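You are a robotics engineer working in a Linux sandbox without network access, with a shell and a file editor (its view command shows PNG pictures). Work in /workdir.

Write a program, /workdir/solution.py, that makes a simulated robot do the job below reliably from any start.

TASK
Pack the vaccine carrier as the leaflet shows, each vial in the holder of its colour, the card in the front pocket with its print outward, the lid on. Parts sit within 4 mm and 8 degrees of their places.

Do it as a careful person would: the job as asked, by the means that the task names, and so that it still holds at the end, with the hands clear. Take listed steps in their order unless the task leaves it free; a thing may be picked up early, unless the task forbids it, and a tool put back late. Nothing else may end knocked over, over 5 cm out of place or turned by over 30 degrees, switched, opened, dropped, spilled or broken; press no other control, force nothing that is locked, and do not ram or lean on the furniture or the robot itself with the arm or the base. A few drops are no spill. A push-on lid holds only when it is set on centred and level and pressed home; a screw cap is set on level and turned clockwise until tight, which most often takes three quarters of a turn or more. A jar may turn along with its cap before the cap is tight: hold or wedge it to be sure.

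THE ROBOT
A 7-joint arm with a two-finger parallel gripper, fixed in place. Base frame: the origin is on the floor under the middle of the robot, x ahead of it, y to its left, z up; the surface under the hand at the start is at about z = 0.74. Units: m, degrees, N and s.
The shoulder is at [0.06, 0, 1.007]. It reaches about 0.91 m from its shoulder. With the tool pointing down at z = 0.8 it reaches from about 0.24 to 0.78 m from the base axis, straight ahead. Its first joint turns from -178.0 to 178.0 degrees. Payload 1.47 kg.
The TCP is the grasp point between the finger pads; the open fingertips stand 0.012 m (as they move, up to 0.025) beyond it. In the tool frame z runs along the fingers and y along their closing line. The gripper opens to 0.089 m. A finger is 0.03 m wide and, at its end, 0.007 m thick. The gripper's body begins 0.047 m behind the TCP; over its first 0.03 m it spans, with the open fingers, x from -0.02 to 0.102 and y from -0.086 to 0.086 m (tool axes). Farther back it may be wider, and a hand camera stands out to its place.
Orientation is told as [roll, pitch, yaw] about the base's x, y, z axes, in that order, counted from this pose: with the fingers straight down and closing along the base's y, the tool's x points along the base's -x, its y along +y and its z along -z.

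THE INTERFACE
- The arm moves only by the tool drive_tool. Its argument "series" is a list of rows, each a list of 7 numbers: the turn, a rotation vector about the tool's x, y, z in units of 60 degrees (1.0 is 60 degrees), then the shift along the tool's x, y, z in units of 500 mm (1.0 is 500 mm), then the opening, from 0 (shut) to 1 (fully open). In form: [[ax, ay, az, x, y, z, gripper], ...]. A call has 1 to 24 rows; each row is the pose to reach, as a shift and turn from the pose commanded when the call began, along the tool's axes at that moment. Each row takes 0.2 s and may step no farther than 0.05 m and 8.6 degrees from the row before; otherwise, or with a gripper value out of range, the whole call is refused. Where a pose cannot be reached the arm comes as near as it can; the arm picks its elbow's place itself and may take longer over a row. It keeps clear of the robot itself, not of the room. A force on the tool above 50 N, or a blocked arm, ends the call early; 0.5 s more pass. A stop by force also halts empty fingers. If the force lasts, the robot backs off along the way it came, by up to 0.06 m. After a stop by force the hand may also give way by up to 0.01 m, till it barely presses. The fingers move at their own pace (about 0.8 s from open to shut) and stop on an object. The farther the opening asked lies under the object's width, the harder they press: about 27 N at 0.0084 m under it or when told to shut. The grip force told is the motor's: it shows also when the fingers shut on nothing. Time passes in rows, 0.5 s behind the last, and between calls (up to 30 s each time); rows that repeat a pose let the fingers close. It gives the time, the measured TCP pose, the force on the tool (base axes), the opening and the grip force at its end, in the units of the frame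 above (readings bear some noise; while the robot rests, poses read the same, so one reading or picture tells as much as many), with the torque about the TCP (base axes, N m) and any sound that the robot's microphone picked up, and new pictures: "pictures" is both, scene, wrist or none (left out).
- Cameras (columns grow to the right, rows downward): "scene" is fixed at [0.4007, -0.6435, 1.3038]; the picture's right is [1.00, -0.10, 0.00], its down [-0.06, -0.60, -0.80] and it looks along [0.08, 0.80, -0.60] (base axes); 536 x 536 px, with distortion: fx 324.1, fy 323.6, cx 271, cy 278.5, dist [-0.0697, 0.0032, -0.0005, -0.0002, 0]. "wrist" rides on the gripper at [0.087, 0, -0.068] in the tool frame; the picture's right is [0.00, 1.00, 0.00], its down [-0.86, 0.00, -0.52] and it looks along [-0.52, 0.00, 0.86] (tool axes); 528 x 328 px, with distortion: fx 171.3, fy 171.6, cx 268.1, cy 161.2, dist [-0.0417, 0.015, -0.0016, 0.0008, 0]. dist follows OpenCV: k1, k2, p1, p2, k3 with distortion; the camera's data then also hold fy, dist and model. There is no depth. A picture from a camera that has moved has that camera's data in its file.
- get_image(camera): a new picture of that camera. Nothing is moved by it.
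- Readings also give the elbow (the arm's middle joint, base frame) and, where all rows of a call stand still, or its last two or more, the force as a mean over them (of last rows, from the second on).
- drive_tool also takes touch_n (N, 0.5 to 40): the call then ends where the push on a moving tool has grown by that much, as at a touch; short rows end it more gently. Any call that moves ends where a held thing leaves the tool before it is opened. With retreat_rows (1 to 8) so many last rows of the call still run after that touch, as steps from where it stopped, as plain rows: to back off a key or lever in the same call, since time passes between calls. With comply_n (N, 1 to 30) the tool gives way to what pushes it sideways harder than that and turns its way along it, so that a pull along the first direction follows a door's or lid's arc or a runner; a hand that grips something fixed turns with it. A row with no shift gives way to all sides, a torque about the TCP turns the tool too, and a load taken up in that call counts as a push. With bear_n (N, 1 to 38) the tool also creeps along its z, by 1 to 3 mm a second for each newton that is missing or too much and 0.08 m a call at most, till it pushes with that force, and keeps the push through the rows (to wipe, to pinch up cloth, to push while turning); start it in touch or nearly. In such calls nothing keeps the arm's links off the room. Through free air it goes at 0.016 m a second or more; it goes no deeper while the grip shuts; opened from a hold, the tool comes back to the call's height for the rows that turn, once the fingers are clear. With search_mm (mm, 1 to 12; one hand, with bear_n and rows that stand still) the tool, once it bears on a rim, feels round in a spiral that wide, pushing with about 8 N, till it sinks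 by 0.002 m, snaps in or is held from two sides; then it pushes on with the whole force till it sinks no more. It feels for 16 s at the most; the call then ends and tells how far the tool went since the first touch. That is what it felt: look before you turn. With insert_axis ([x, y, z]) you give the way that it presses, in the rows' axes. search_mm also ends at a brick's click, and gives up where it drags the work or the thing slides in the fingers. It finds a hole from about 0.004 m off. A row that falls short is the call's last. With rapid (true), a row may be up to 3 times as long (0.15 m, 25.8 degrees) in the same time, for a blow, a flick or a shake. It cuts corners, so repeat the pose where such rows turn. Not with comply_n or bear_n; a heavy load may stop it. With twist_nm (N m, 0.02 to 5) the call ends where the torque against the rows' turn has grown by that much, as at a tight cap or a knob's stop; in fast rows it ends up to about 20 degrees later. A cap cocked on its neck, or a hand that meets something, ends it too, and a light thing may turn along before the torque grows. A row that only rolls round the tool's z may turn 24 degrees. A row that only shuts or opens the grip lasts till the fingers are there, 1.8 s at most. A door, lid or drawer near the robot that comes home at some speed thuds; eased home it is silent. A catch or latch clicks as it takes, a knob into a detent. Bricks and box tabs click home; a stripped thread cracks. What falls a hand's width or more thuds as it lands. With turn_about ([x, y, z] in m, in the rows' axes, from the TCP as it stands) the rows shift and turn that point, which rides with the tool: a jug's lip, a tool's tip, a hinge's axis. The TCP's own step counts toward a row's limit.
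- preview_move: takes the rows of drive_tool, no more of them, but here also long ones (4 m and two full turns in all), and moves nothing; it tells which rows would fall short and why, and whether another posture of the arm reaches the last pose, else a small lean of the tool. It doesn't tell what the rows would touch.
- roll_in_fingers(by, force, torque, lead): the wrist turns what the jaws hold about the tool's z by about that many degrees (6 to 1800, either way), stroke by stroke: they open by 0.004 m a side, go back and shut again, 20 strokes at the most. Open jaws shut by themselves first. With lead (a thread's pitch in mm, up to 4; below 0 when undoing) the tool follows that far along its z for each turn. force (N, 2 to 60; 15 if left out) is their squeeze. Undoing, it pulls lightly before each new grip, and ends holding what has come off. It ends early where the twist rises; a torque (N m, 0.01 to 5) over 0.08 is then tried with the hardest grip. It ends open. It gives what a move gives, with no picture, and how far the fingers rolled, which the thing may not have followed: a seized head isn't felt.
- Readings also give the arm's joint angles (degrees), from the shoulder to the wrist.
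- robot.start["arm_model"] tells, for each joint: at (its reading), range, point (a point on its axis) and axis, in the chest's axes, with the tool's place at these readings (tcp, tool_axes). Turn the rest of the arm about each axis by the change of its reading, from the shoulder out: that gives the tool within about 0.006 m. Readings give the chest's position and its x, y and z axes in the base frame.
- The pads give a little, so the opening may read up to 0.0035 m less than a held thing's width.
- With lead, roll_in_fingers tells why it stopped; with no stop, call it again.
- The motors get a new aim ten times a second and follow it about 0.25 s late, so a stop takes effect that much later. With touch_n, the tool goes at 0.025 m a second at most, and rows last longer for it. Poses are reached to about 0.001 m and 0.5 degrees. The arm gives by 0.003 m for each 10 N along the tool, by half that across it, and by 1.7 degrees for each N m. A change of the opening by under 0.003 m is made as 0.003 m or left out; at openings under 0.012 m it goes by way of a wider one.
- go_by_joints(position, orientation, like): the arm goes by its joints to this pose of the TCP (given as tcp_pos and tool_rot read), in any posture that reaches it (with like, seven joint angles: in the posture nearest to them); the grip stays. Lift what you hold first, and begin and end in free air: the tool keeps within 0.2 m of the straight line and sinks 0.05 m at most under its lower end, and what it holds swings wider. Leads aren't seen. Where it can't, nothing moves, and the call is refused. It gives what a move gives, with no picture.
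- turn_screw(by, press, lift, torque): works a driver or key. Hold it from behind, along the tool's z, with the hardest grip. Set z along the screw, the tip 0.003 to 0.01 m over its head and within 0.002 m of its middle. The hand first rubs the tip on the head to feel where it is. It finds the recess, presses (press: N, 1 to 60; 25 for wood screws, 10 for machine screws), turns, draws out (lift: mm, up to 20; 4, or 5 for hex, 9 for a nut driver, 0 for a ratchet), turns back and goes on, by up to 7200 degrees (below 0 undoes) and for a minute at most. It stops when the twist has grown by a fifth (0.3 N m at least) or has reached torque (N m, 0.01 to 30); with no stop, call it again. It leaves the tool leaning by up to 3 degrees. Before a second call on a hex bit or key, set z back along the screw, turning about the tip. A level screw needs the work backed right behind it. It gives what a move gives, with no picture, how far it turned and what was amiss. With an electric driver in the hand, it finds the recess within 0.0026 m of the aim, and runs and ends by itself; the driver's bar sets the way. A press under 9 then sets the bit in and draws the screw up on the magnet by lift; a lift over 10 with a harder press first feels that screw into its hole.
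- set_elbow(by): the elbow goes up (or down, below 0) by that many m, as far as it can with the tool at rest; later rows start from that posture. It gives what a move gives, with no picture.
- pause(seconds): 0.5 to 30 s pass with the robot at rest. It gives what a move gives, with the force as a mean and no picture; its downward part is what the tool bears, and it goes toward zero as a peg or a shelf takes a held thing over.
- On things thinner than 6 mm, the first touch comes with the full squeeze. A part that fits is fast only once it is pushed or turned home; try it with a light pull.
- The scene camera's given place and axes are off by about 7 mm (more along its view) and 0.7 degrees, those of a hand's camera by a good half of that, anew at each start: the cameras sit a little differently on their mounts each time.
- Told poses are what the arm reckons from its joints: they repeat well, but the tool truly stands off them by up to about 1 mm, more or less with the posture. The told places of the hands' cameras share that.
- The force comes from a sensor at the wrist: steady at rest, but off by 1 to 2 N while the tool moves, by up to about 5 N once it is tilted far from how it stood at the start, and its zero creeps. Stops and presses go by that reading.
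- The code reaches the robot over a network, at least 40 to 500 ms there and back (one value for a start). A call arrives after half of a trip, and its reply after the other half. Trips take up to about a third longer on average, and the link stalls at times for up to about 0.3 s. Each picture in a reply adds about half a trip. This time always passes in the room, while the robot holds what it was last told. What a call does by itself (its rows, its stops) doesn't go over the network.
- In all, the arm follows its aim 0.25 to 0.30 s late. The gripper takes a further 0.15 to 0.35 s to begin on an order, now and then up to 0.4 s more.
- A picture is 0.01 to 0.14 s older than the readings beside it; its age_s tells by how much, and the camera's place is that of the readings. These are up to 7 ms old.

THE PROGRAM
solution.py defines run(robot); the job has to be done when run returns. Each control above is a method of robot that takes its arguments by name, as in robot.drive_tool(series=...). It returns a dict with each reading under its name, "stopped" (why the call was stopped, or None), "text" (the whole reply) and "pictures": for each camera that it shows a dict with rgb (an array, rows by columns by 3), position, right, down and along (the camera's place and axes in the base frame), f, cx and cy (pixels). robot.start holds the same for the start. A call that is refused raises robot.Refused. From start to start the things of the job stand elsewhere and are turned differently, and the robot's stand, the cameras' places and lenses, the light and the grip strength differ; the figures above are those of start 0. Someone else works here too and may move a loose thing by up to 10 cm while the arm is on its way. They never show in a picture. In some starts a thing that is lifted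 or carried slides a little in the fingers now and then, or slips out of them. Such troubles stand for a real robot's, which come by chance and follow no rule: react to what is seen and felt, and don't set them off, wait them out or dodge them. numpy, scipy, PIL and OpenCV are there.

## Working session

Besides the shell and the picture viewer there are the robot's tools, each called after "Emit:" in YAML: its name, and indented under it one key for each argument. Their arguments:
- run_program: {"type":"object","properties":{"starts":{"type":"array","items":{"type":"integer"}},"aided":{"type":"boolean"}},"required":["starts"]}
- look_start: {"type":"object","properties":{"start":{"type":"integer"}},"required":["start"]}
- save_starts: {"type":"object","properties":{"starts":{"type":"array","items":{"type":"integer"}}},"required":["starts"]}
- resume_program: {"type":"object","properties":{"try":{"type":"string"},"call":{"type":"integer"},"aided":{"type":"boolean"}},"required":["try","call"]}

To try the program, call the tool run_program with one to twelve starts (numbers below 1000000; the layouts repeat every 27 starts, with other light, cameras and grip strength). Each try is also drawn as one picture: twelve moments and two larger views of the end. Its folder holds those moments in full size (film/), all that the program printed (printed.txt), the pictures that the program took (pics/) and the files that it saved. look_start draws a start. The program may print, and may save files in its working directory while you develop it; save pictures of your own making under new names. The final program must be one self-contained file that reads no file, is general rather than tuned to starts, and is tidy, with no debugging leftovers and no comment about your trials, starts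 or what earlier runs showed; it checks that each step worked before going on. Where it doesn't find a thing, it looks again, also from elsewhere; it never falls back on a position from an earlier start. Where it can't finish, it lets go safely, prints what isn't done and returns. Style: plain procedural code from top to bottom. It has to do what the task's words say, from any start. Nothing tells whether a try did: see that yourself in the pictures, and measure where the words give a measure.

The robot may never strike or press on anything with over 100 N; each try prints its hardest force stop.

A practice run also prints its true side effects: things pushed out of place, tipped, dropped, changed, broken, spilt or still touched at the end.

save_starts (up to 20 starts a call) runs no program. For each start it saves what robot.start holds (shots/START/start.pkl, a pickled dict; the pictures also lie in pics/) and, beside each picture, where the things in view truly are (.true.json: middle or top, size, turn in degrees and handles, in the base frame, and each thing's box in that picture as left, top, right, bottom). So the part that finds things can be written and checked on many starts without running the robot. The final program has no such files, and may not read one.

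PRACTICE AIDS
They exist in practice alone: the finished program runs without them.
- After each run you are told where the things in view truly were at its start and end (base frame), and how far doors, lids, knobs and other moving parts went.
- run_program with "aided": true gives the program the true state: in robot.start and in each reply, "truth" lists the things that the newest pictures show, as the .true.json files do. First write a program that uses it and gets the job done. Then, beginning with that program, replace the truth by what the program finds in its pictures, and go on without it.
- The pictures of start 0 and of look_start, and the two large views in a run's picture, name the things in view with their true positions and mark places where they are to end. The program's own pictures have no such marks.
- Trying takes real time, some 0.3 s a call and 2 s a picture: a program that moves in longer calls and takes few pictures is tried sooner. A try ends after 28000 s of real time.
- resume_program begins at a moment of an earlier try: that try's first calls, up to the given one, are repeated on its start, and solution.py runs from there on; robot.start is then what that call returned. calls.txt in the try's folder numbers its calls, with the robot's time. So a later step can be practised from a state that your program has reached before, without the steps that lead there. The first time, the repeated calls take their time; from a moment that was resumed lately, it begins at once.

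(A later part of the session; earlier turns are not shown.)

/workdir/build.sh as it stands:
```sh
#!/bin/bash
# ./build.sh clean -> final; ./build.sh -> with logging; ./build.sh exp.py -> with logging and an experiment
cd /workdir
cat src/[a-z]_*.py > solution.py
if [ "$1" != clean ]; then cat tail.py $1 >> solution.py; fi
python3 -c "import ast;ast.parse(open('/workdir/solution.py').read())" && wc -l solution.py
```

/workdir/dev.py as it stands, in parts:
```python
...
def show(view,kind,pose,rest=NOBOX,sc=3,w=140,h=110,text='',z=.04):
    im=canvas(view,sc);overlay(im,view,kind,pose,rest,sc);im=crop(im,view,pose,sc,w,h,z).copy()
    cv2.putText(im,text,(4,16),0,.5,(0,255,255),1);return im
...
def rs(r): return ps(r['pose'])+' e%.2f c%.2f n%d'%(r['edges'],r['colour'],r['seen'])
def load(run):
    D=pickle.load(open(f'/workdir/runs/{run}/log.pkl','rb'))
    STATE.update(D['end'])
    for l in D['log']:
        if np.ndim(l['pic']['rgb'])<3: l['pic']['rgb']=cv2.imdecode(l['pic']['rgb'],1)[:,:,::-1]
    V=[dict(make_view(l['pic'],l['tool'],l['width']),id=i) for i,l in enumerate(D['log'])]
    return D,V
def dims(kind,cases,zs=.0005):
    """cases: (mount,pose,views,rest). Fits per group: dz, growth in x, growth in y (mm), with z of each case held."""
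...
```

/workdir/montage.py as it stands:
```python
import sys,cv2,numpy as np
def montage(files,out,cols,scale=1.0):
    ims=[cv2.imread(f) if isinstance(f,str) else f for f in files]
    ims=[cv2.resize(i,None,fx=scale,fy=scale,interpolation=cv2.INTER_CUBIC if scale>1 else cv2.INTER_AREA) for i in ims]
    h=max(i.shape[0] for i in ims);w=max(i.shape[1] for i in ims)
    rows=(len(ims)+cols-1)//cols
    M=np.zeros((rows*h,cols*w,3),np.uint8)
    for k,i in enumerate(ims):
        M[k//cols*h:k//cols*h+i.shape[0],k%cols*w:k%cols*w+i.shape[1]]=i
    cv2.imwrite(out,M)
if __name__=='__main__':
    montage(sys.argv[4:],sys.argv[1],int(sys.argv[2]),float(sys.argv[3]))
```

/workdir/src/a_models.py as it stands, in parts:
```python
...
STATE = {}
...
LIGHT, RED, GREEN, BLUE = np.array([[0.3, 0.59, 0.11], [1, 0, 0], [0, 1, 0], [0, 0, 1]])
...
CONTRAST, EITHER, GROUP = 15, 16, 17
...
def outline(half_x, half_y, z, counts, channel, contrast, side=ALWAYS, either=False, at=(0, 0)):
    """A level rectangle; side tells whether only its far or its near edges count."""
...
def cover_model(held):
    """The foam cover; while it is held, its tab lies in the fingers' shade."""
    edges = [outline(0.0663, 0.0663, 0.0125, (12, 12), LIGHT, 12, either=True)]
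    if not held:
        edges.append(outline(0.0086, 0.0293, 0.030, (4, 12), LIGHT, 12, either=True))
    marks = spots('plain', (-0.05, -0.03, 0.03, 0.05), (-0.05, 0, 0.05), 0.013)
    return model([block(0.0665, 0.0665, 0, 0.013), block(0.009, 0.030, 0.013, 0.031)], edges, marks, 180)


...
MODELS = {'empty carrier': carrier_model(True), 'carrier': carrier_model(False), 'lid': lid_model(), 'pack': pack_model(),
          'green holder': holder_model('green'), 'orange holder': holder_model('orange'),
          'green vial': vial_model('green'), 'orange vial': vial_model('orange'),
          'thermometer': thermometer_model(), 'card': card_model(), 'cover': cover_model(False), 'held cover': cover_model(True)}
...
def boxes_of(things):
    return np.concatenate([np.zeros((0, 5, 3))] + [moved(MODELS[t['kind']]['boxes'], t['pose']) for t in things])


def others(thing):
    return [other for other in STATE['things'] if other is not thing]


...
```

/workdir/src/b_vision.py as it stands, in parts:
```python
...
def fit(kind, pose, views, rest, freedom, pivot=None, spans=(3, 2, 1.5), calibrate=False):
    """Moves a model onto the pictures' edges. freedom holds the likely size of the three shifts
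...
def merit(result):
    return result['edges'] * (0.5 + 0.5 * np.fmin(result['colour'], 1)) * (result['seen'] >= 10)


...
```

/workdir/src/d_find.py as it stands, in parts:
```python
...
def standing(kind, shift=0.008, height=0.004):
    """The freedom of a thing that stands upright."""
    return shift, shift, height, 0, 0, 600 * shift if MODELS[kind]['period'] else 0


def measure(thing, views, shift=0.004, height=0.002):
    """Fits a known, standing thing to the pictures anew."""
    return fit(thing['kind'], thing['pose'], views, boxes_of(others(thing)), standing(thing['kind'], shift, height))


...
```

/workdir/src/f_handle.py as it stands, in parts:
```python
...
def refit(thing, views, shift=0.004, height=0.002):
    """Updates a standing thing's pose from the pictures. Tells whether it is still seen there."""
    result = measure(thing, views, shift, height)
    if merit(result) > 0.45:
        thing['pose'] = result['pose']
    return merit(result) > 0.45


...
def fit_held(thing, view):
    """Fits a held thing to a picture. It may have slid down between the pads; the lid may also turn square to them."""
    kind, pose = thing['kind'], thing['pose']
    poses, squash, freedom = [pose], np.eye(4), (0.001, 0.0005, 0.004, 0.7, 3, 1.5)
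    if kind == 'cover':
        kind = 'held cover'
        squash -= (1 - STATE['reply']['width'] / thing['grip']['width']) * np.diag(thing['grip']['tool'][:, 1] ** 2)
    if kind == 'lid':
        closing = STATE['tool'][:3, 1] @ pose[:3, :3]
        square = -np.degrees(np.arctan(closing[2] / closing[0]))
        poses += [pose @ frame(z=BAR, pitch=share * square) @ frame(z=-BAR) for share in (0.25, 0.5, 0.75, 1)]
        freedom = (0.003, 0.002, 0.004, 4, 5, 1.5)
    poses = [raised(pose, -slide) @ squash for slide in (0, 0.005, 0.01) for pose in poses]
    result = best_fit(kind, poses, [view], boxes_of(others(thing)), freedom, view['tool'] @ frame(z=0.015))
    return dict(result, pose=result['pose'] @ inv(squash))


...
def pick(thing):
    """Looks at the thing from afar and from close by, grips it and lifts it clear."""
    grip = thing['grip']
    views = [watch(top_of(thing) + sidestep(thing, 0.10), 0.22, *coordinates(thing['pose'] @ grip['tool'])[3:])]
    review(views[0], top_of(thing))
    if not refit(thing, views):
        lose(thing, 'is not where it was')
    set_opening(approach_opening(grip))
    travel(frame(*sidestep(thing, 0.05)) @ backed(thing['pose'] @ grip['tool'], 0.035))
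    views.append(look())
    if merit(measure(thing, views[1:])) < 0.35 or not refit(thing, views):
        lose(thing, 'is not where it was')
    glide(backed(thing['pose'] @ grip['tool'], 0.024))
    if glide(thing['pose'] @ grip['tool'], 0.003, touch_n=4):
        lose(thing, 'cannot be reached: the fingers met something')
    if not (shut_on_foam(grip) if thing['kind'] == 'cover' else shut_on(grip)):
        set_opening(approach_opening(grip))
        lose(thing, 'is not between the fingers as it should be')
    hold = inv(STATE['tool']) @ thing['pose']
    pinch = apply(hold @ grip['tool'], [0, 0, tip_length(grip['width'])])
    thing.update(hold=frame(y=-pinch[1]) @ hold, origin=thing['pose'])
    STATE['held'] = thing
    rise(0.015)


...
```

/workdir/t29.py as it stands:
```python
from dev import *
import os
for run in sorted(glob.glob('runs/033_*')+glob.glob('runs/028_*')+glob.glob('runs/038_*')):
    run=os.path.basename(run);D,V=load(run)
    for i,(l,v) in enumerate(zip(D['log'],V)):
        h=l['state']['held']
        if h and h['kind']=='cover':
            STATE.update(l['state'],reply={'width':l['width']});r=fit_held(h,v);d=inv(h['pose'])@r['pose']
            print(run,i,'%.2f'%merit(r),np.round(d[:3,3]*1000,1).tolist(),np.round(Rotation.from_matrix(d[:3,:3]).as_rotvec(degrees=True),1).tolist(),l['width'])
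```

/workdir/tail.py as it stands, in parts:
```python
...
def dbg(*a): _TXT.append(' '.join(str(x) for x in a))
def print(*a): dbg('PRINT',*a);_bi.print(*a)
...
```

```bash
cd /workdir && cat > t31.py <<'E'
from dev import *
import os
cases=[]
for run in sorted(glob.glob('runs/033_*')+glob.glob('runs/028_*')+glob.glob('runs/038_*')):
    run=os.path.basename(run);D,V=load(run);L=open(f'runs/{run}/dbg.txt').read().split('\n')
    import re
    for l in L:
        m=re.match(r'  fit pick cover \[(\d+)\]',l)
        if m:
            i=int(m[1]);STATE.update(D['log'][i]['state']);t=next(t for t in STATE['things'] if t['kind']=='cover')
            if t['pose'][2,3]>.76: continue
            p=t['pose'].copy();z0=p[2,3]-STATE['table'];p[2,3]=STATE['table']+.004
            cases.append((STATE['mount'],p,[V[i-1],V[i]],boxes_of(others(t))))
pickle.dump(cases,open('/tmp/cases.pkl','wb'))
print(len(cases))
dims('cover',cases)
dims('cover',[(a,b,c[:1],d) for a,b,c,d in cases])
dims('cover',[(a,b,c[1:],d) for a,b,c,d in cases])
E
python t31.py
cat > t32.py <<'E'
from dev import *
cases=pickle.load(open('/tmp/cases.pkl','rb'))
def test(a,za,bx,by,zb,n=(4,12)):
    M=MODELS['cover'];e=[outline(a,a,za,(12,12),LIGHT,12,either=True),outline(bx,by,zb,n,LIGHT,12,either=True)]
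    e[1][:,GROUP]=1;M['edges']=np.vstack(e);R=[]
    for mount,p,v,rest in cases:
        STATE['mount']=mount
        r1=fit('cover',p,v[:1],rest,standing('cover',.004,.002));r2=fit('cover',r1['pose'],v[1:],rest,standing('cover',.004,.002));r3=fit('cover',r1['pose'],v,rest,standing('cover',.004,.002))
        R.append([merit(r) for r in(r1,r2,r3)]+[1000*(r['pose'][2,3]-p[2,3]) for r in(r1,r2,r3)])
    R=np.array(R);print((a,za,bx,by,zb,n),'min',R.min(0).round(2),'med',np.median(R,0).round(2))
for a in eval(sys.argv[1]): test(*a)
E
python t32.py "[(.0663,.0125,.0086,.0293,.030)]"
```

```text
54
cover n 7800 mad 0.25 (dz,gx,gy) per group: [[0.1, -0.2, 0.1], [1.1, -0.2, 0.0]]
cover n 4261 mad 0.15 (dz,gx,gy) per group: [[4.4, -1.6, -1.1], [2.4, -0.1, -0.8]]
cover n 3515 mad 0.24 (dz,gx,gy) per group: [[4.9, -2.3, -2.1], [5.5, -0.6, -0.7]]
(0.0663, 0.0125, 0.0086, 0.0293, 0.03, (4, 12)) min [ 0.84  0.03  0.46 -1.91 -0.75 -0.67] med [ 0.95  0.82  0.84 -0.74  0.3   0.18]
```

```bash
cd /workdir && sed -i "s/R.min(0).round(2)/np.sort(R,0)[:4,:3].T.round(2).tolist()/" t32.py && python t32.py "[(.0663,.0125,.0086,.0293,.030),(.0663,.0125,.0085,.0293,.031),(.0663,.013,.0085,.0293,.0315),(.066,.013,.0083,.029,.032),(.0665,.0125,.0088,.0295,.031)]"
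```

```text
(0.0663, 0.0125, 0.0086, 0.0293, 0.03, (4, 12)) min [[0.84, 0.84, 0.86, 0.86], [0.03, 0.27, 0.31, 0.61], [0.46, 0.55, 0.56, 0.67]] med [ 0.95  0.82  0.84 -0.74  0.3   0.18]
(0.0663, 0.0125, 0.0085, 0.0293, 0.031, (4, 12)) min [[0.82, 0.82, 0.85, 0.86], [0.04, 0.29, 0.32, 0.69], [0.46, 0.54, 0.56, 0.68]] med [ 0.95  0.86  0.89 -0.89  0.12 -0.25]
(0.0663, 0.013, 0.0085, 0.0293, 0.0315, (4, 12)) min [[0.81, 0.82, 0.85, 0.85], [0.04, 0.3, 0.31, 0.67], [0.45, 0.54, 0.55, 0.68]] med [ 0.95  0.86  0.88 -1.25 -0.38 -0.71]
(0.066, 0.013, 0.0083, 0.029, 0.032, (4, 12)) min [[0.82, 0.82, 0.85, 0.85], [0.1, 0.28, 0.29, 0.71], [0.46, 0.56, 0.61, 0.72]] med [ 0.94  0.87  0.86 -0.4   0.09 -0.42]
(0.0665, 0.0125, 0.0088, 0.0295, 0.031, (4, 12)) min [[0.82, 0.84, 0.84, 0.85], [0.13, 0.25, 0.3, 0.61], [0.47, 0.53, 0.54, 0.71]] med [ 0.95  0.83  0.85 -1.53 -0.42 -0.47]
```

```bash
cd /workdir && sed -i 's/outline(0.0086, 0.0293, 0.030, (4, 12)/outline(0.0085, 0.0293, 0.031, (4, 12)/' src/a_models.py && cat > t33.py <<'E'
from dev import *
cases=pickle.load(open('/tmp/cases.pkl','rb'));ims=[]
for k,(mount,p,v,rest) in enumerate(cases):
    STATE['mount']=mount;F=standing('cover',.004,.002)
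    r1=fit('cover',p,v[:1],rest,F);r2=fit('cover',r1['pose'],v[1:],rest,F)
    if merit(r2)<.5:
        r3=fit('cover',r1['pose'],v[1:],rest,F,spans=(6,4,2.5,1.5))
        r4=fit('cover',r1['pose'],v[1:],rest,(.004,.004,.002,2,2,2),spans=(6,4,2.5,1.5))
        print(k,v[1]['id'],rs(r1),rs(r2),rs(r3),rs(r4),sep='\n  ')
        for w in v: 
            d=inv(w['tool'])@w['told'];print('   cam in tool',(d[:3,3]*1000).round(1),Rotation.from_matrix(d[:3,:3]).as_euler('zyx',degrees=True).round(2))
        ims+=[show(v[1],'cover',r1['pose'],rest,sc=2.5,w=260,h=240,z=.01)]
montage(ims,'v/a.png',3)
E
python t33.py
```

```text
0
  90
  (0.7199 -0.2949 0.7433 y0.2 t0.0) e0.96 c1.00 n80
  (0.7188 -0.2969 0.7439 y1.2 t0.0) e0.32 c1.00 n69
  (0.7184 -0.3000 0.7423 y3.5 t0.0) e0.25 c1.00 n69
  (0.7192 -0.2994 0.7458 y4.2 t3.0) e0.30 c1.00 n69
   cam in tool [ 86.4  -0.3 -67.8] [ 90.   -31.11   0.  ]
   cam in tool [ 86.8  -0.4 -67.6] [ 9.000e+01 -3.111e+01 -7.000e-02]
11
  79
  (0.6699 -0.3437 0.7428 y0.0 t0.0) e0.91 c1.00 n80
  (0.6713 -0.3419 0.7439 y-0.2 t0.0) e0.04 c0.89 n70
  (0.6766 -0.3460 0.7471 y2.7 t0.0) e0.18 c0.90 n71
  (0.6774 -0.3466 0.7469 y2.2 t2.2) e0.21 c0.90 n71
   cam in tool [ 86.5  -0.4 -67.8] [ 9.000e+01 -3.108e+01  2.000e-02]
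   cam in tool [ 86.3  -0.2 -67.9] [ 8.999e+01 -3.107e+01  4.000e-02]
28
  14
  (0.6695 -0.3456 0.7428 y0.3 t0.0) e0.94 c1.00 n80
  (0.6701 -0.3468 0.7449 y-0.1 t0.0) e0.29 c1.00 n72
  (0.6733 -0.3500 0.7406 y-1.6 t0.0) e0.43 c0.88 n72
  (0.6709 -0.3508 0.7463 y-3.1 t7.1) e0.50 c1.00 n72
   cam in tool [ 86.4  -0.3 -67.8] [ 8.993e+01 -3.108e+01 -5.000e-02]
   cam in tool [ 86.6  -0.3 -67.7] [ 89.9  -31.1   -0.13]
```

View /workdir/v/a.png

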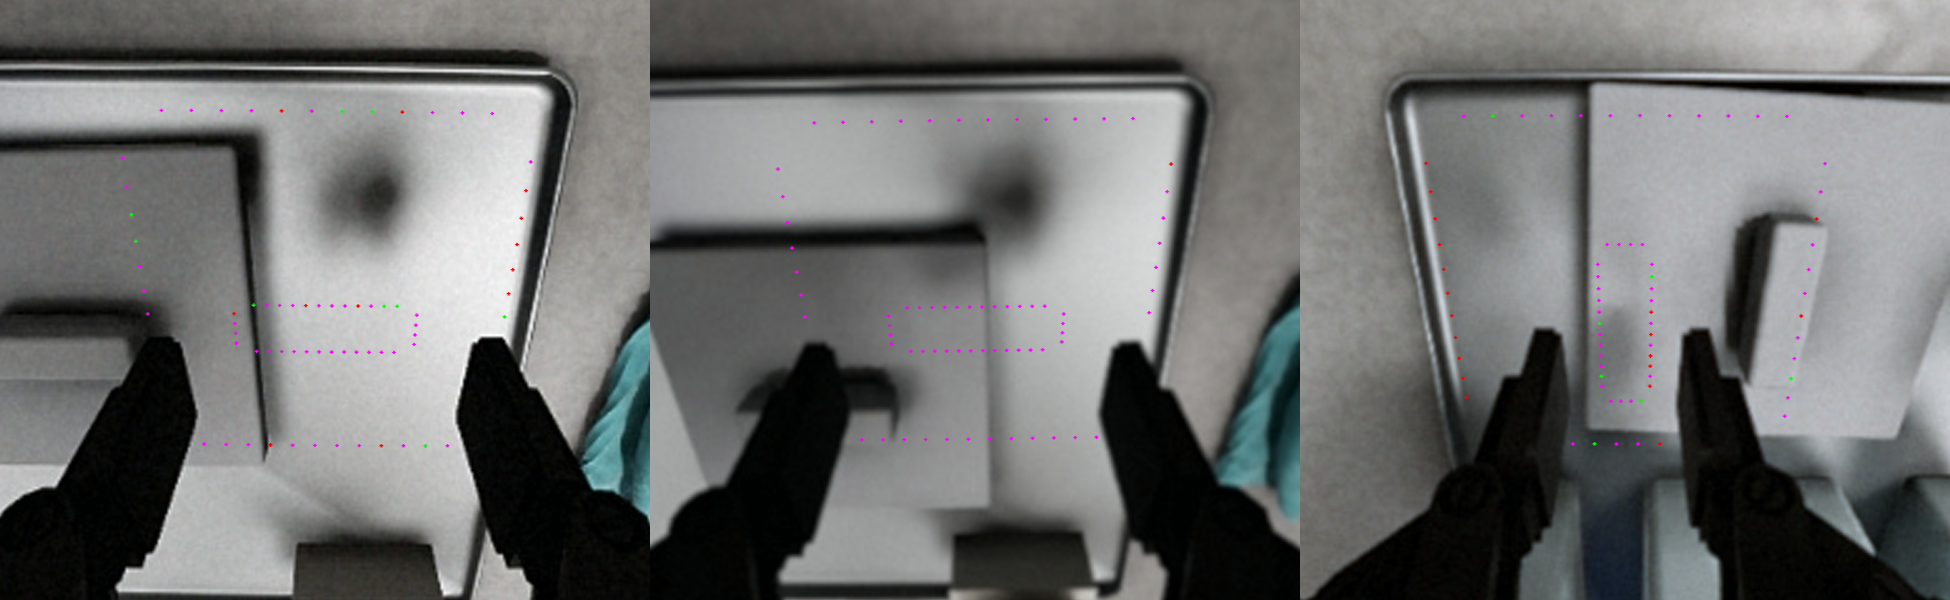

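```bash
cd /workdir && python - <<'E'
p='/workdir/src/f_handle.py';s=open(p).read()
s=s.replace("""    if merit(measure(thing, views[1:])) < 0.35 or not refit(thing, views):""","""    least = 0.55 if thing['kind'] == 'cover' else 0.35  # The grey cover has only its faint edges to show.
    if merit(measure(thing, views[1:])) < least or not refit(thing, views):""")
s=s.replace("""        kind = 'held cover'
""","""        kind, freedom = 'held cover', (0.001, 0.0005, 0.004, 0.5, 0.5, 1)
""")
open(p,'w').write(s)
E
python t29.py | awk '$3<0.8 || $1~/028/'; ./build.sh; for s in 61 1058 1031 1022 1004 1016 1050 1024 1005 73 1028 1019; do echo -n "$s:$((s%27)) "; done
```

```text
028_start134 111 0.88 [1.3, -0.3, -0.4] [-0.0, 0.2, -0.2] 0.0528
028_start30 84 0.97 [0.3, -0.2, 0.8] [-0.1, -0.1, -0.0] 0.0524
028_start31 80 0.83 [0.4, -0.3, -0.3] [-0.1, 0.5, 0.2] 0.0528
028_start32 81 0.78 [-0.3, 0.1, -0.8] [-0.1, -0.1, 0.1] 0.0526
028_start33 90 0.97 [1.2, -0.0, -3.7] [-0.1, -0.6, -0.3] 0.0499
028_start33 91 0.71 [0.5, -0.1, 1.3] [-0.0, -0.6, -0.0] 0.0499
028_start35 85 0.88 [-0.1, 0.6, 0.1] [0.1, -0.5, -0.1] 0.0515
028_start39 85 0.97 [0.6, 0.2, -0.4] [0.1, 0.4, -0.0] 0.0529
028_start41 87 0.86 [0.4, -0.3, -4.5] [-0.0, -0.1, -0.2] 0.0515
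028_start44 83 0.69 [0.3, 0.0, 1.9] [0.0, 0.8, -0.1] 0.0528
033_start67 81 0.78 [0.1, -1.1, 1.2] [-0.4, 1.2, -0.0] 0.0528
033_start72 81 0.78 [0.2, 0.3, -0.8] [0.0, -0.3, -0.1] 0.0527
033_start73 80 0.78 [6.8, -0.2, 0.6] [-0.1, -0.4, -0.3] 0.0531
038_start33 15 0.79 [0.0, 0.6, 2.4] [0.2, 0.0, 0.2] 0.0151
038_start73 27 0.77 [0.4, -1.0, 0.9] [0.1, -0.3, -0.1] 0.0159
038_start73 30 0.74 [0.3, -0.3, 0.1] [0.2, -0.1, 0.1] 0.0156
1335 solution.py
61:7 1058:5 1031:5 1022:23 1004:5 1016:17 1050:24 1024:25 1005:6 73:19 1028:2 1019:20 
```

Emit:
run_program:
  starts: [61,1058,1031,1022,1004,1016,1050,1024,1005,73,1028,1019]
  aided: true

```text
start 61: the program ran to its end; ended at 985 s after 476 calls; force stops 0; side effects: none; picture: runs/039_start61/film.png
truly, at the start (base frame, m): vaccine carrier middle [0.524, 0.196, 0.814], turned -92.0 degrees; coolant pack middle [0.422, -0.035, 0.799], turned -90.0 degrees; coolant pack middle [0.484, -0.035, 0.799], turned -90.0 degrees; coolant pack middle [0.546, -0.035, 0.799], turned -90.0 degrees; coolant pack middle [0.608, -0.035, 0.799], turned -90.0 degrees; green vial holder middle [0.43, 0.598, 0.758], turned -87.0 degrees; green-capped vial middle [0.372, 0.647, 0.767], turned -117.0 degrees; green-capped vial middle [0.378, 0.536, 0.767], turned -92.0 degrees; green-capped vial middle [0.379, 0.499, 0.767], turned -67.0 degrees; green-capped vial middle [0.383, 0.425, 0.767], turned -42.0 degrees; orange vial holder middle [0.437, 0.442, 0.758], turned -87.0 degrees; orange-capped vial middle [0.374, 0.61, 0.767], turned -117.0 degrees; orange-capped vial middle [0.376, 0.573, 0.767], turned -92.0 degrees; orange-capped vial middle [0.381, 0.462, 0.767], turned -67.0 degrees; orange-capped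 vial middle [0.385, 0.388, 0.767], turned -42.0 degrees; carrier thermometer middle [0.472, -0.211, 0.769], turned -93.0 degrees
truly, at the end (base frame, m): vaccine carrier middle [0.524, 0.196, 0.814], turned -92.0 degrees; record card middle [0.399, 0.2, 0.848], turned -92.0 degrees; carrier lid middle [0.527, 0.195, 0.911], turned -92.0 degrees; coolant tray middle [0.515, -0.115, 0.757], turned -90.0 degrees
Setback: the card slipped out of the fingers.
The carrier is packed.
END cpu 16 time 985.0 calls 476 pics 94

start 1058: the program ran to its end; ended at 924 s after 487 calls; force stops 0; side effects: none; picture: runs/039_start1058/film.png
truly, at the start (base frame, m): vaccine carrier middle [0.655, 0.05, 0.814], turned -90.0 degrees; coolant pack middle [0.522, -0.185, 0.799], turned -90.0 degrees; coolant pack middle [0.584, -0.185, 0.799], turned -90.0 degrees; coolant pack middle [0.646, -0.185, 0.799], turned -90.0 degrees; coolant pack middle [0.708, -0.185, 0.799], turned -90.0 degrees; green vial holder middle [0.541, 0.457, 0.758], turned -94.0 degrees; green-capped vial middle [0.49, 0.513, 0.767], turned -124.0 degrees; green-capped vial middle [0.482, 0.403, 0.767], turned -99.0 degrees; green-capped vial middle [0.48, 0.366, 0.767], turned -74.0 degrees; green-capped vial middle [0.474, 0.292, 0.767], turned -49.0 degrees; orange vial holder middle [0.53, 0.302, 0.758], turned -94.0 degrees; orange-capped vial middle [0.487, 0.476, 0.767], turned -124.0 degrees; orange-capped vial middle [0.485, 0.439, 0.767], turned -99.0 degrees; orange-capped vial middle [0.477, 0.329, 0.767], turned -74.0 degrees; orange-capped vial middle [0.472, 0.255, 0.767], turned -49.0 degrees; carrier thermometer middle [0.448, -0.068, 0.765],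 turned -85.0 degrees
truly, at the end (base frame, m): vaccine carrier middle [0.655, 0.05, 0.814], turned -90.0 degrees; record card middle [0.53, 0.05, 0.848], turned -90.0 degrees; carrier lid middle [0.658, 0.051, 0.911], turned -90.0 degrees
The carrier is packed.
END cpu 16 time 924.0 calls 487 pics 94

start 1031: the program ran to its end; ended at 477 s after 214 calls; force stops 0; side effects: none; picture: runs/039_start1031/film.png
truly, at the start (base frame, m): vaccine carrier middle [0.655, 0.05, 0.814], turned -90.0 degrees; coolant pack middle [0.522, -0.185, 0.799], turned -90.0 degrees; coolant pack middle [0.584, -0.185, 0.799], turned -90.0 degrees; coolant pack middle [0.646, -0.185, 0.799], turned -90.0 degrees; coolant pack middle [0.708, -0.185, 0.799], turned -90.0 degrees; green vial holder middle [0.541, 0.457, 0.758], turned -94.0 degrees; green-capped vial middle [0.49, 0.513, 0.767], turned -124.0 degrees; green-capped vial middle [0.482, 0.403, 0.767], turned -99.0 degrees; green-capped vial middle [0.48, 0.366, 0.767], turned -74.0 degrees; green-capped vial middle [0.474, 0.292, 0.767], turned -49.0 degrees; orange vial holder middle [0.53, 0.302, 0.758], turned -94.0 degrees; orange-capped vial middle [0.487, 0.476, 0.767], turned -124.0 degrees; orange-capped vial middle [0.485, 0.439, 0.767], turned -99.0 degrees; orange-capped vial middle [0.477, 0.329, 0.767], turned -74.0 degrees; orange-capped vial middle [0.472, 0.255, 0.767], turned -49.0 degrees; carrier thermometer middle [0.448, -0.068, 0.765], turned -85.0 degrees
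truly, at the end (base frame, m): vaccine carrier middle [0.655, 0.05, 0.814], turned -90.0 degrees; coolant pack middle [0.522, -0.185, 0.799], turned -90.0 degrees; coolant pack middle [0.584, -0.185, 0.799], turned -90.0 degrees; coolant pack middle [0.646, -0.185, 0.799], turned -90.0 degrees; coolant pack middle [0.708, -0.185, 0.799], turned -90.0 degrees; green vial holder middle [0.515, 0.458, 0.766], turned -95.0 degrees; green-capped vial middle [0.474, 0.515, 0.767], turned -121.0 degrees; green-capped vial middle [0.475, 0.403, 0.767], turned -101.0 degrees; green-capped vial middle [0.48, 0.366, 0.767], turned -74.0 degrees; green-capped vial middle [0.474, 0.292, 0.767], turned -49.0 degrees; orange vial holder middle [0.694, 0.049, 0.799], turned -90.0 degrees; orange-capped vial middle [0.485, 0.477, 0.767], turned -123.0 degrees; orange-capped vial middle [0.481, 0.44, 0.767], turned -100.0 degrees; orange-capped vial middle [0.477, 0.329, 0.767], turned -74.0 degrees; orange-capped vial middle [0.472, 0.255, 0.767], turned -49.0 degrees; carrier thermometer middle [0.448, -0.068, 0.765], turned -85.0 degrees
Setback: the orange holder slipped out of the fingers.
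Setback: the green holder slipped out of the fingers.
Setback: no green holder is to be seen.
Setback: no green holder is to be seen.
Setback: no green holder is to be seen.
Setback: no green holder is to be seen.
Setback: no green holder is to be seen.
Setback: no green holder is to be seen.
Not done: green holder, orange vial, orange vial, orange vial, orange vial, green vial, green vial, green vial, green vial, thermometer, pack, pack, pack, pack, cover, card, lid.
END cpu 29 time 477.1 calls 210 pics 78

start 1022: the program ran to its end; ended at 1182 s after 635 calls; force stops 0; side effects: none; picture: runs/039_start1022/film.png
truly, at the start (base frame, m): vaccine carrier middle [0.704, 0.1, 0.814], turned -86.0 degrees; coolant pack middle [0.572, -0.135, 0.799], turned -90.0 degrees; coolant pack middle [0.634, -0.135, 0.799], turned -90.0 degrees; coolant pack middle [0.696, -0.135, 0.799], turned -90.0 degrees; coolant pack middle [0.758, -0.135, 0.799], turned -90.0 degrees; green vial holder middle [0.582, 0.488, 0.758], turned -90.0 degrees; green-capped vial middle [0.527, 0.54, 0.767], turned -120.0 degrees; green-capped vial middle [0.527, 0.429, 0.767], turned -95.0 degrees; green-capped vial middle [0.527, 0.392, 0.767], turned -70.0 degrees; green-capped vial middle [0.527, 0.318, 0.767], turned -45.0 degrees; orange vial holder middle [0.582, 0.332, 0.758], turned -90.0 degrees; orange-capped vial middle [0.527, 0.503, 0.767], turned -120.0 degrees; orange-capped vial middle [0.527, 0.466, 0.767], turned -95.0 degrees; orange-capped vial middle [0.527, 0.355, 0.767], turned -70.0 degrees; orange-capped vial middle [0.527, 0.281, 0.767], turned -45.0 degrees; carrier thermometer middle [0.557, -0.248, 0.769], turned 108.0 degrees
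truly, at the end (base frame, m): vaccine carrier middle [0.704, 0.1, 0.814], turned -86.0 degrees; record card middle [0.579, 0.092, 0.848], turned -86.0 degrees; carrier lid middle [0.707, 0.1, 0.911], turned -86.0 degrees
Setback: the thermometer does not go into its place.
Setback: the pack is not where it was.
Setback: the pack is not where it was.
Setback: the pack is not where it was.
Setback: the pack is not where it was.
The carrier is packed.
END cpu 20 time 1181.7 calls 635 pics 124

start 1004: the program ran to its end; ended at 929 s after 484 calls; force stops 0; side effects: none; picture: runs/039_start1004/film.png
truly, at the start (base frame, m): vaccine carrier middle [0.655, 0.05, 0.814], turned -90.0 degrees; coolant pack middle [0.522, -0.185, 0.799], turned -90.0 degrees; coolant pack middle [0.584, -0.185, 0.799], turned -90.0 degrees; coolant pack middle [0.646, -0.185, 0.799], turned -90.0 degrees; coolant pack middle [0.708, -0.185, 0.799], turned -90.0 degrees; green vial holder middle [0.541, 0.457, 0.758], turned -94.0 degrees; green-capped vial middle [0.49, 0.513, 0.767], turned -124.0 degrees; green-capped vial middle [0.482, 0.403, 0.767], turned -99.0 degrees; green-capped vial middle [0.48, 0.366, 0.767], turned -74.0 degrees; green-capped vial middle [0.474, 0.292, 0.767], turned -49.0 degrees; orange vial holder middle [0.53, 0.302, 0.758], turned -94.0 degrees; orange-capped vial middle [0.487, 0.476, 0.767], turned -124.0 degrees; orange-capped vial middle [0.485, 0.439, 0.767], turned -99.0 degrees; orange-capped vial middle [0.477, 0.329, 0.767], turned -74.0 degrees; orange-capped vial middle [0.472, 0.255, 0.767], turned -49.0 degrees; carrier thermometer middle [0.448, -0.068, 0.765], turned -85.0 degrees
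truly, at the end (base frame, m): vaccine carrier middle [0.655, 0.05, 0.814], turned -90.0 degrees; record card middle [0.531, 0.051, 0.848], turned -90.0 degrees; carrier lid middle [0.658, 0.05, 0.911], turned -90.0 degrees
The carrier is packed.
END cpu 17 time 929.2 calls 484 pics 93

start 1016: the program ran to its end; ended at 135 s after 65 calls; force stops 0; side effects: none; picture: runs/039_start1016/film.png
truly, at the start (base frame, m): vaccine carrier middle [0.6, 0.096, 0.814], turned -88.0 degrees; coolant pack middle [0.472, -0.135, 0.799], turned -90.0 degrees; coolant pack middle [0.534, -0.135, 0.799], turned -90.0 degrees; coolant pack middle [0.596, -0.135, 0.799], turned -90.0 degrees; coolant pack middle [0.658, -0.135, 0.799], turned -90.0 degrees; green vial holder middle [0.483, 0.483, 0.758], turned -92.0 degrees; green-capped vial middle [0.43, 0.537, 0.767], turned -122.0 degrees; green-capped vial middle [0.426, 0.426, 0.767], turned -97.0 degrees; green-capped vial middle [0.425, 0.389, 0.767], turned -72.0 degrees; green-capped vial middle [0.422, 0.316, 0.767], turned -47.0 degrees; orange vial holder middle [0.477, 0.327, 0.758], turned -92.0 degrees; orange-capped vial middle [0.429, 0.5, 0.767], turned -122.0 degrees; orange-capped vial middle [0.427, 0.463, 0.767], turned -97.0 degrees; orange-capped vial middle [0.423, 0.353, 0.767], turned -72.0 degrees; orange-capped vial middle [0.42, 0.279, 0.767], turned -47.0 degrees; carrier thermometer middle [0.504, -0.241, 0.769], turned -164.0 degrees
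truly, at the end (base frame, m): vaccine carrier middle [0.6, 0.096, 0.814], turned -88.0 degrees; coolant pack middle [0.472, -0.135, 0.799], turned -90.0 degrees; coolant pack middle [0.534, -0.135, 0.799], turned -90.0 degrees; coolant pack middle [0.596, -0.135, 0.799], turned -90.0 degrees; coolant pack middle [0.658, -0.135, 0.799], turned -90.0 degrees; green vial holder middle [0.466, 0.459, 0.758], turned -93.0 degrees; green-capped vial middle [0.43, 0.537, 0.767], turned -122.0 degrees; green-capped vial middle [0.426, 0.426, 0.767], turned -97.0 degrees; green-capped vial middle [0.425, 0.389, 0.767], turned -72.0 degrees; green-capped vial middle [0.422, 0.316, 0.767], turned -47.0 degrees; orange vial holder middle [0.639, 0.097, 0.799], turned -88.0 degrees; orange-capped vial middle [0.429, 0.5, 0.767], turned -122.0 degrees; orange-capped vial middle [0.427, 0.463, 0.767], turned -97.0 degrees; orange-capped vial middle [0.423, 0.353, 0.767], turned -72.0 degrees; orange-capped vial middle [0.42, 0.279, 0.767], turned -47.0 degrees; carrier thermometer middle [0.504, -0.241, 0.769], turned -164.0 degrees
Setback: the green holder cannot be reached: the fingers met something.
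Setback: no single grasp takes the green holder from where it stood to its place.
Setback: no single grasp takes the green holder from where it stood to its place.
Setback: no single grasp takes the green holder from where it stood to its place.
Setback: no single grasp takes the green holder from where it stood to its place.
Setback: no single grasp takes the green holder from where it stood to its place.
Setback: no single grasp takes the green holder from where it stood to its place.
Not done: green holder, orange vial, orange vial, orange vial, orange vial, green vial, green vial, green vial, green vial, thermometer, pack, pack, pack, pack, cover, card, lid.
END cpu 7 time 135.4 calls 65 pics 19

start 1050: the program ran to its end; ended at 962 s after 478 calls; force stops 0; side effects: none; picture: runs/039_start1050/film.png
truly, at the start (base frame, m): vaccine carrier middle [0.672, 0.045, 0.814], turned -89.0 degrees; coolant pack middle [0.523, -0.186, 0.799], turned -91.0 degrees; coolant pack middle [0.585, -0.187, 0.799], turned -91.0 degrees; coolant pack middle [0.647, -0.188, 0.799], turned -91.0 degrees; coolant pack middle [0.709, -0.189, 0.799], turned -91.0 degrees; green vial holder middle [0.525, 0.447, 0.758], turned -85.0 degrees; green-capped vial middle [0.466, 0.494, 0.767], turned -115.0 degrees; green-capped vial middle [0.476, 0.383, 0.767], turned -90.0 degrees; green-capped vial middle [0.479, 0.346, 0.767], turned -65.0 degrees; green-capped vial middle [0.486, 0.273, 0.767], turned -40.0 degrees; orange vial holder middle [0.539, 0.292, 0.758], turned -85.0 degrees; orange-capped vial middle [0.469, 0.457, 0.767], turned -115.0 degrees; orange-capped vial middle [0.473, 0.42, 0.767], turned -90.0 degrees; orange-capped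 vial middle [0.483, 0.31, 0.767], turned -65.0 degrees; orange-capped vial middle [0.489, 0.236, 0.767], turned -40.0 degrees; carrier thermometer middle [0.561, -0.306, 0.769], turned -91.0 degrees
truly, at the end (base frame, m): vaccine carrier middle [0.672, 0.045, 0.814], turned -89.0 degrees; record card middle [0.547, 0.043, 0.848], turned -89.0 degrees; carrier lid middle [0.675, 0.045, 0.911], turned -89.0 degrees
The carrier is packed.
END cpu 16 time 961.7 calls 478 pics 92

start 1024: the program ran to its end; ended at 138 s after 63 calls; force stops 0; side effects: none; picture: runs/039_start1024/film.png
truly, at the start (base frame, m): vaccine carrier middle [0.612, 0.196, 0.814], turned -86.0 degrees; coolant pack middle [0.472, -0.035, 0.799], turned -90.0 degrees; coolant pack middle [0.534, -0.035, 0.799], turned -90.0 degrees; coolant pack middle [0.596, -0.035, 0.799], turned -90.0 degrees; coolant pack middle [0.658, -0.035, 0.799], turned -90.0 degrees; green vial holder middle [0.48, 0.61, 0.758], turned -88.0 degrees; green-capped vial middle [0.424, 0.661, 0.767], turned -118.0 degrees; green-capped vial middle [0.427, 0.55, 0.767], turned -93.0 degrees; green-capped vial middle [0.428, 0.513, 0.767], turned -68.0 degrees; green-capped vial middle [0.43, 0.439, 0.767], turned -43.0 degrees; orange vial holder middle [0.485, 0.454, 0.758], turned -88.0 degrees; orange-capped vial middle [0.425, 0.624, 0.767], turned -118.0 degrees; orange-capped vial middle [0.426, 0.587, 0.767], turned -93.0 degrees; orange-capped vial middle [0.429, 0.476, 0.767], turned -68.0 degrees; orange-capped vial middle [0.431, 0.402, 0.767], turned -43.0 degrees; carrier thermometer middle [0.491, -0.159, 0.769], turned 165.0 degrees
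truly, at the end (base frame, m): vaccine carrier middle [0.612, 0.196, 0.814], turned -86.0 degrees; coolant pack middle [0.472, -0.035, 0.799], turned -90.0 degrees; coolant pack middle [0.534, -0.035, 0.799], turned -90.0 degrees; coolant pack middle [0.596, -0.035, 0.799], turned -90.0 degrees; coolant pack middle [0.658, -0.035, 0.799], turned -90.0 degrees; green vial holder middle [0.464, 0.585, 0.758], turned -88.0 degrees; green-capped vial middle [0.424, 0.661, 0.767], turned -118.0 degrees; green-capped vial middle [0.427, 0.55, 0.767], turned -93.0 degrees; green-capped vial middle [0.428, 0.513, 0.767], turned -68.0 degrees; green-capped vial middle [0.43, 0.439, 0.767], turned -43.0 degrees; orange vial holder middle [0.652, 0.199, 0.799], turned -85.0 degrees; orange-capped vial middle [0.425, 0.624, 0.767], turned -118.0 degrees; orange-capped vial middle [0.426, 0.587, 0.767], turned -93.0 degrees; orange-capped vial middle [0.429, 0.476, 0.767], turned -68.0 degrees; orange-capped vial middle [0.431, 0.402, 0.767], turned -43.0 degrees; carrier thermometer middle [0.491, -0.159, 0.769], turned 165.0 degrees
Setback: the green holder is not where it was.
Setback: no single grasp takes the green holder from where it stood to its place.
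Setback: no single grasp takes the green holder from where it stood to its place.
Setback: no single grasp takes the green holder from where it stood to its place.
Setback: no single grasp takes the green holder from where it stood to its place.
Setback: no single grasp takes the green holder from where it stood to its place.
Setback: no single grasp takes the green holder from where it stood to its place.
Not done: green holder, orange vial, orange vial, orange vial, orange vial, green vial, green vial, green vial, green vial, thermometer, pack, pack, pack, pack, cover, card, lid.
END cpu 7 time 137.7 calls 63 pics 19

start 1005: the program ran to its end; ended at 1161 s after 518 calls; force stops 0; side effects: none; picture: runs/039_start1005/film.png
truly, at the start (base frame, m): vaccine carrier middle [0.607, 0.241, 0.814], turned -91.0 degrees; coolant pack middle [0.472, 0.015, 0.799], turned -90.0 degrees; coolant pack middle [0.534, 0.015, 0.799], turned -90.0 degrees; coolant pack middle [0.596, 0.015, 0.799], turned -90.0 degrees; coolant pack middle [0.658, 0.015, 0.799], turned -90.0 degrees; green vial holder middle [0.482, 0.638, 0.758], turned -90.0 degrees; green-capped vial middle [0.427, 0.69, 0.767], turned -120.0 degrees; green-capped vial middle [0.427, 0.579, 0.767], turned -95.0 degrees; green-capped vial middle [0.427, 0.542, 0.767], turned -70.0 degrees; green-capped vial middle [0.427, 0.468, 0.767], turned -45.0 degrees; orange vial holder middle [0.482, 0.482, 0.758], turned -90.0 degrees; orange-capped vial middle [0.427, 0.653, 0.767], turned -120.0 degrees; orange-capped vial middle [0.427, 0.616, 0.767], turned -95.0 degrees; orange-capped vial middle [0.427, 0.505, 0.767], turned -70.0 degrees; orange-capped vial middle [0.427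, 0.431, 0.767], turned -45.0 degrees; carrier thermometer middle [0.524, -0.107, 0.769], turned 77.0 degrees
truly, at the end (base frame, m): vaccine carrier middle [0.606, 0.241, 0.814], turned -92.0 degrees; record card middle [0.481, 0.245, 0.848], turned -92.0 degrees; carrier lid middle [0.609, 0.241, 0.911], turned -92.0 degrees; coolant tray middle [0.565, -0.065, 0.757], turned -90.0 degrees
Setback: the green vial is not where it was.
Setback: row 11 steps farther than a row can; nothing moved.
Setback: the green vial is not where it was.
Setback: row 11 steps farther than a row can; nothing moved.
The carrier is packed.
END cpu 16 time 1160.6 calls 518 pics 106

start 73: the program ran to its end; ended at 940 s after 487 calls; force stops 0; side effects: none; picture: runs/039_start73/film.png
truly, at the start (base frame, m): vaccine carrier middle [0.679, 0.044, 0.814], turned -88.0 degrees; coolant pack middle [0.572, -0.185, 0.799], turned -90.0 degrees; coolant pack middle [0.634, -0.185, 0.799], turned -90.0 degrees; coolant pack middle [0.696, -0.185, 0.799], turned -90.0 degrees; coolant pack middle [0.758, -0.185, 0.799], turned -90.0 degrees; green vial holder middle [0.591, 0.439, 0.758], turned -89.0 degrees; green-capped vial middle [0.535, 0.49, 0.767], turned -119.0 degrees; green-capped vial middle [0.537, 0.379, 0.767], turned -94.0 degrees; green-capped vial middle [0.537, 0.342, 0.767], turned -69.0 degrees; green-capped vial middle [0.538, 0.268, 0.767], turned -44.0 degrees; orange vial holder middle [0.593, 0.283, 0.758], turned -89.0 degrees; orange-capped vial middle [0.536, 0.453, 0.767], turned -119.0 degrees; orange-capped vial middle [0.536, 0.416, 0.767], turned -94.0 degrees; orange-capped vial middle [0.538, 0.305, 0.767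], turned -69.0 degrees; orange-capped vial middle [0.539, 0.231, 0.767], turned -44.0 degrees; carrier thermometer middle [0.613, -0.377, 0.769], turned -117.0 degrees
truly, at the end (base frame, m): vaccine carrier middle [0.679, 0.044, 0.814], turned -88.0 degrees; record card middle [0.554, 0.04, 0.848], turned -88.0 degrees; carrier lid middle [0.682, 0.044, 0.911], turned -88.0 degrees
The carrier is packed.
END cpu 16 time 939.9 calls 487 pics 94

start 1028: the program ran to its end; ended at 1042 s after 533 calls; force stops 0; side effects: none; picture: runs/039_start1028/film.png
truly, at the start (base frame, m): vaccine carrier middle [0.524, 0.049, 0.814], turned -87.0 degrees; coolant pack middle [0.422, -0.185, 0.799], turned -90.0 degrees; coolant pack middle [0.484, -0.185, 0.799], turned -90.0 degrees; coolant pack middle [0.546, -0.185, 0.799], turned -90.0 degrees; coolant pack middle [0.608, -0.185, 0.799], turned -90.0 degrees; green vial holder middle [0.444, 0.436, 0.758], turned -92.0 degrees; green-capped vial middle [0.39, 0.49, 0.767], turned -122.0 degrees; green-capped vial middle [0.387, 0.379, 0.767], turned -97.0 degrees; green-capped vial middle [0.386, 0.342, 0.767], turned -72.0 degrees; green-capped vial middle [0.384, 0.268, 0.767], turned -47.0 degrees; orange vial holder middle [0.439, 0.281, 0.758], turned -92.0 degrees; orange-capped vial middle [0.389, 0.453, 0.767], turned -122.0 degrees; orange-capped vial middle [0.388, 0.416, 0.767], turned -97.0 degrees; orange-capped vial middle [0.385, 0.305, 0.767], turned -72.0 degrees; orange-capped vial middle [0.383, 0.231, 0.767], turned -47.0 degrees; carrier thermometer middle [0.412, -0.3, 0.769], turned 35.0 degrees
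truly, at the end (base frame, m): vaccine carrier middle [0.525, 0.049, 0.814], turned -87.0 degrees; record card middle [0.4, 0.042, 0.848], turned -87.0 degrees; carrier lid middle [0.527, 0.05, 0.911], turned -87.0 degrees; vial tray middle [0.415, 0.359, 0.746], turned -92.0 degrees
Setback: the cover is not where it was.
Setback: the lid slipped out of the fingers.
The carrier is packed.
END cpu 17 time 1042.3 calls 533 pics 106

start 1019: the program ran to its end; ended at 1602 s after 958 calls; force stops 0; side effects: none; picture: runs/039_start1019/film.png
truly, at the start (base frame, m): vaccine carrier middle [0.675, 0.156, 0.814], turned -91.0 degrees; coolant pack middle [0.572, -0.085, 0.799], turned -90.0 degrees; coolant pack middle [0.634, -0.085, 0.799], turned -90.0 degrees; coolant pack middle [0.696, -0.085, 0.799], turned -90.0 degrees; coolant pack middle [0.758, -0.085, 0.799], turned -90.0 degrees; green vial holder middle [0.585, 0.544, 0.758], turned -88.0 degrees; green-capped vial middle [0.528, 0.595, 0.767], turned -118.0 degrees; green-capped vial middle [0.531, 0.484, 0.767], turned -93.0 degrees; green-capped vial middle [0.532, 0.447, 0.767], turned -68.0 degrees; green-capped vial middle [0.535, 0.373, 0.767], turned -43.0 degrees; orange vial holder middle [0.589, 0.388, 0.758], turned -88.0 degrees; orange-capped vial middle [0.529, 0.558, 0.767], turned -118.0 degrees; orange-capped vial middle [0.53, 0.521, 0.767], turned -93.0 degrees; orange-capped vial middle [0.534, 0.41, 0.767], turned -68.0 degrees; orange-capped vial middle [0.536, 0.336, 0.767], turned -43.0 degrees; carrier thermometer middle [0.508, -0.114, 0.765], turned -97.0 degrees
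truly, at the end (base frame, m): vaccine carrier middle [0.677, 0.152, 0.814], turned -91.0 degrees; record card middle [0.552, 0.157, 0.848], turned -91.0 degrees; carrier lid middle [0.68, 0.161, 0.917], turned -91.0 degrees
Setback: the lid is not where it was.
Setback: the lid is not seen in its place.
Setback: the lid does not go into its place.
Setback: the lid does not go into its place.
Setback: the lid does not go into its place.
Setback: the lid does not go into its place.
Setback: the lid does not go into its place.
Not done: lid.
END cpu 25 time 1601.5 calls 957 pics 155
```

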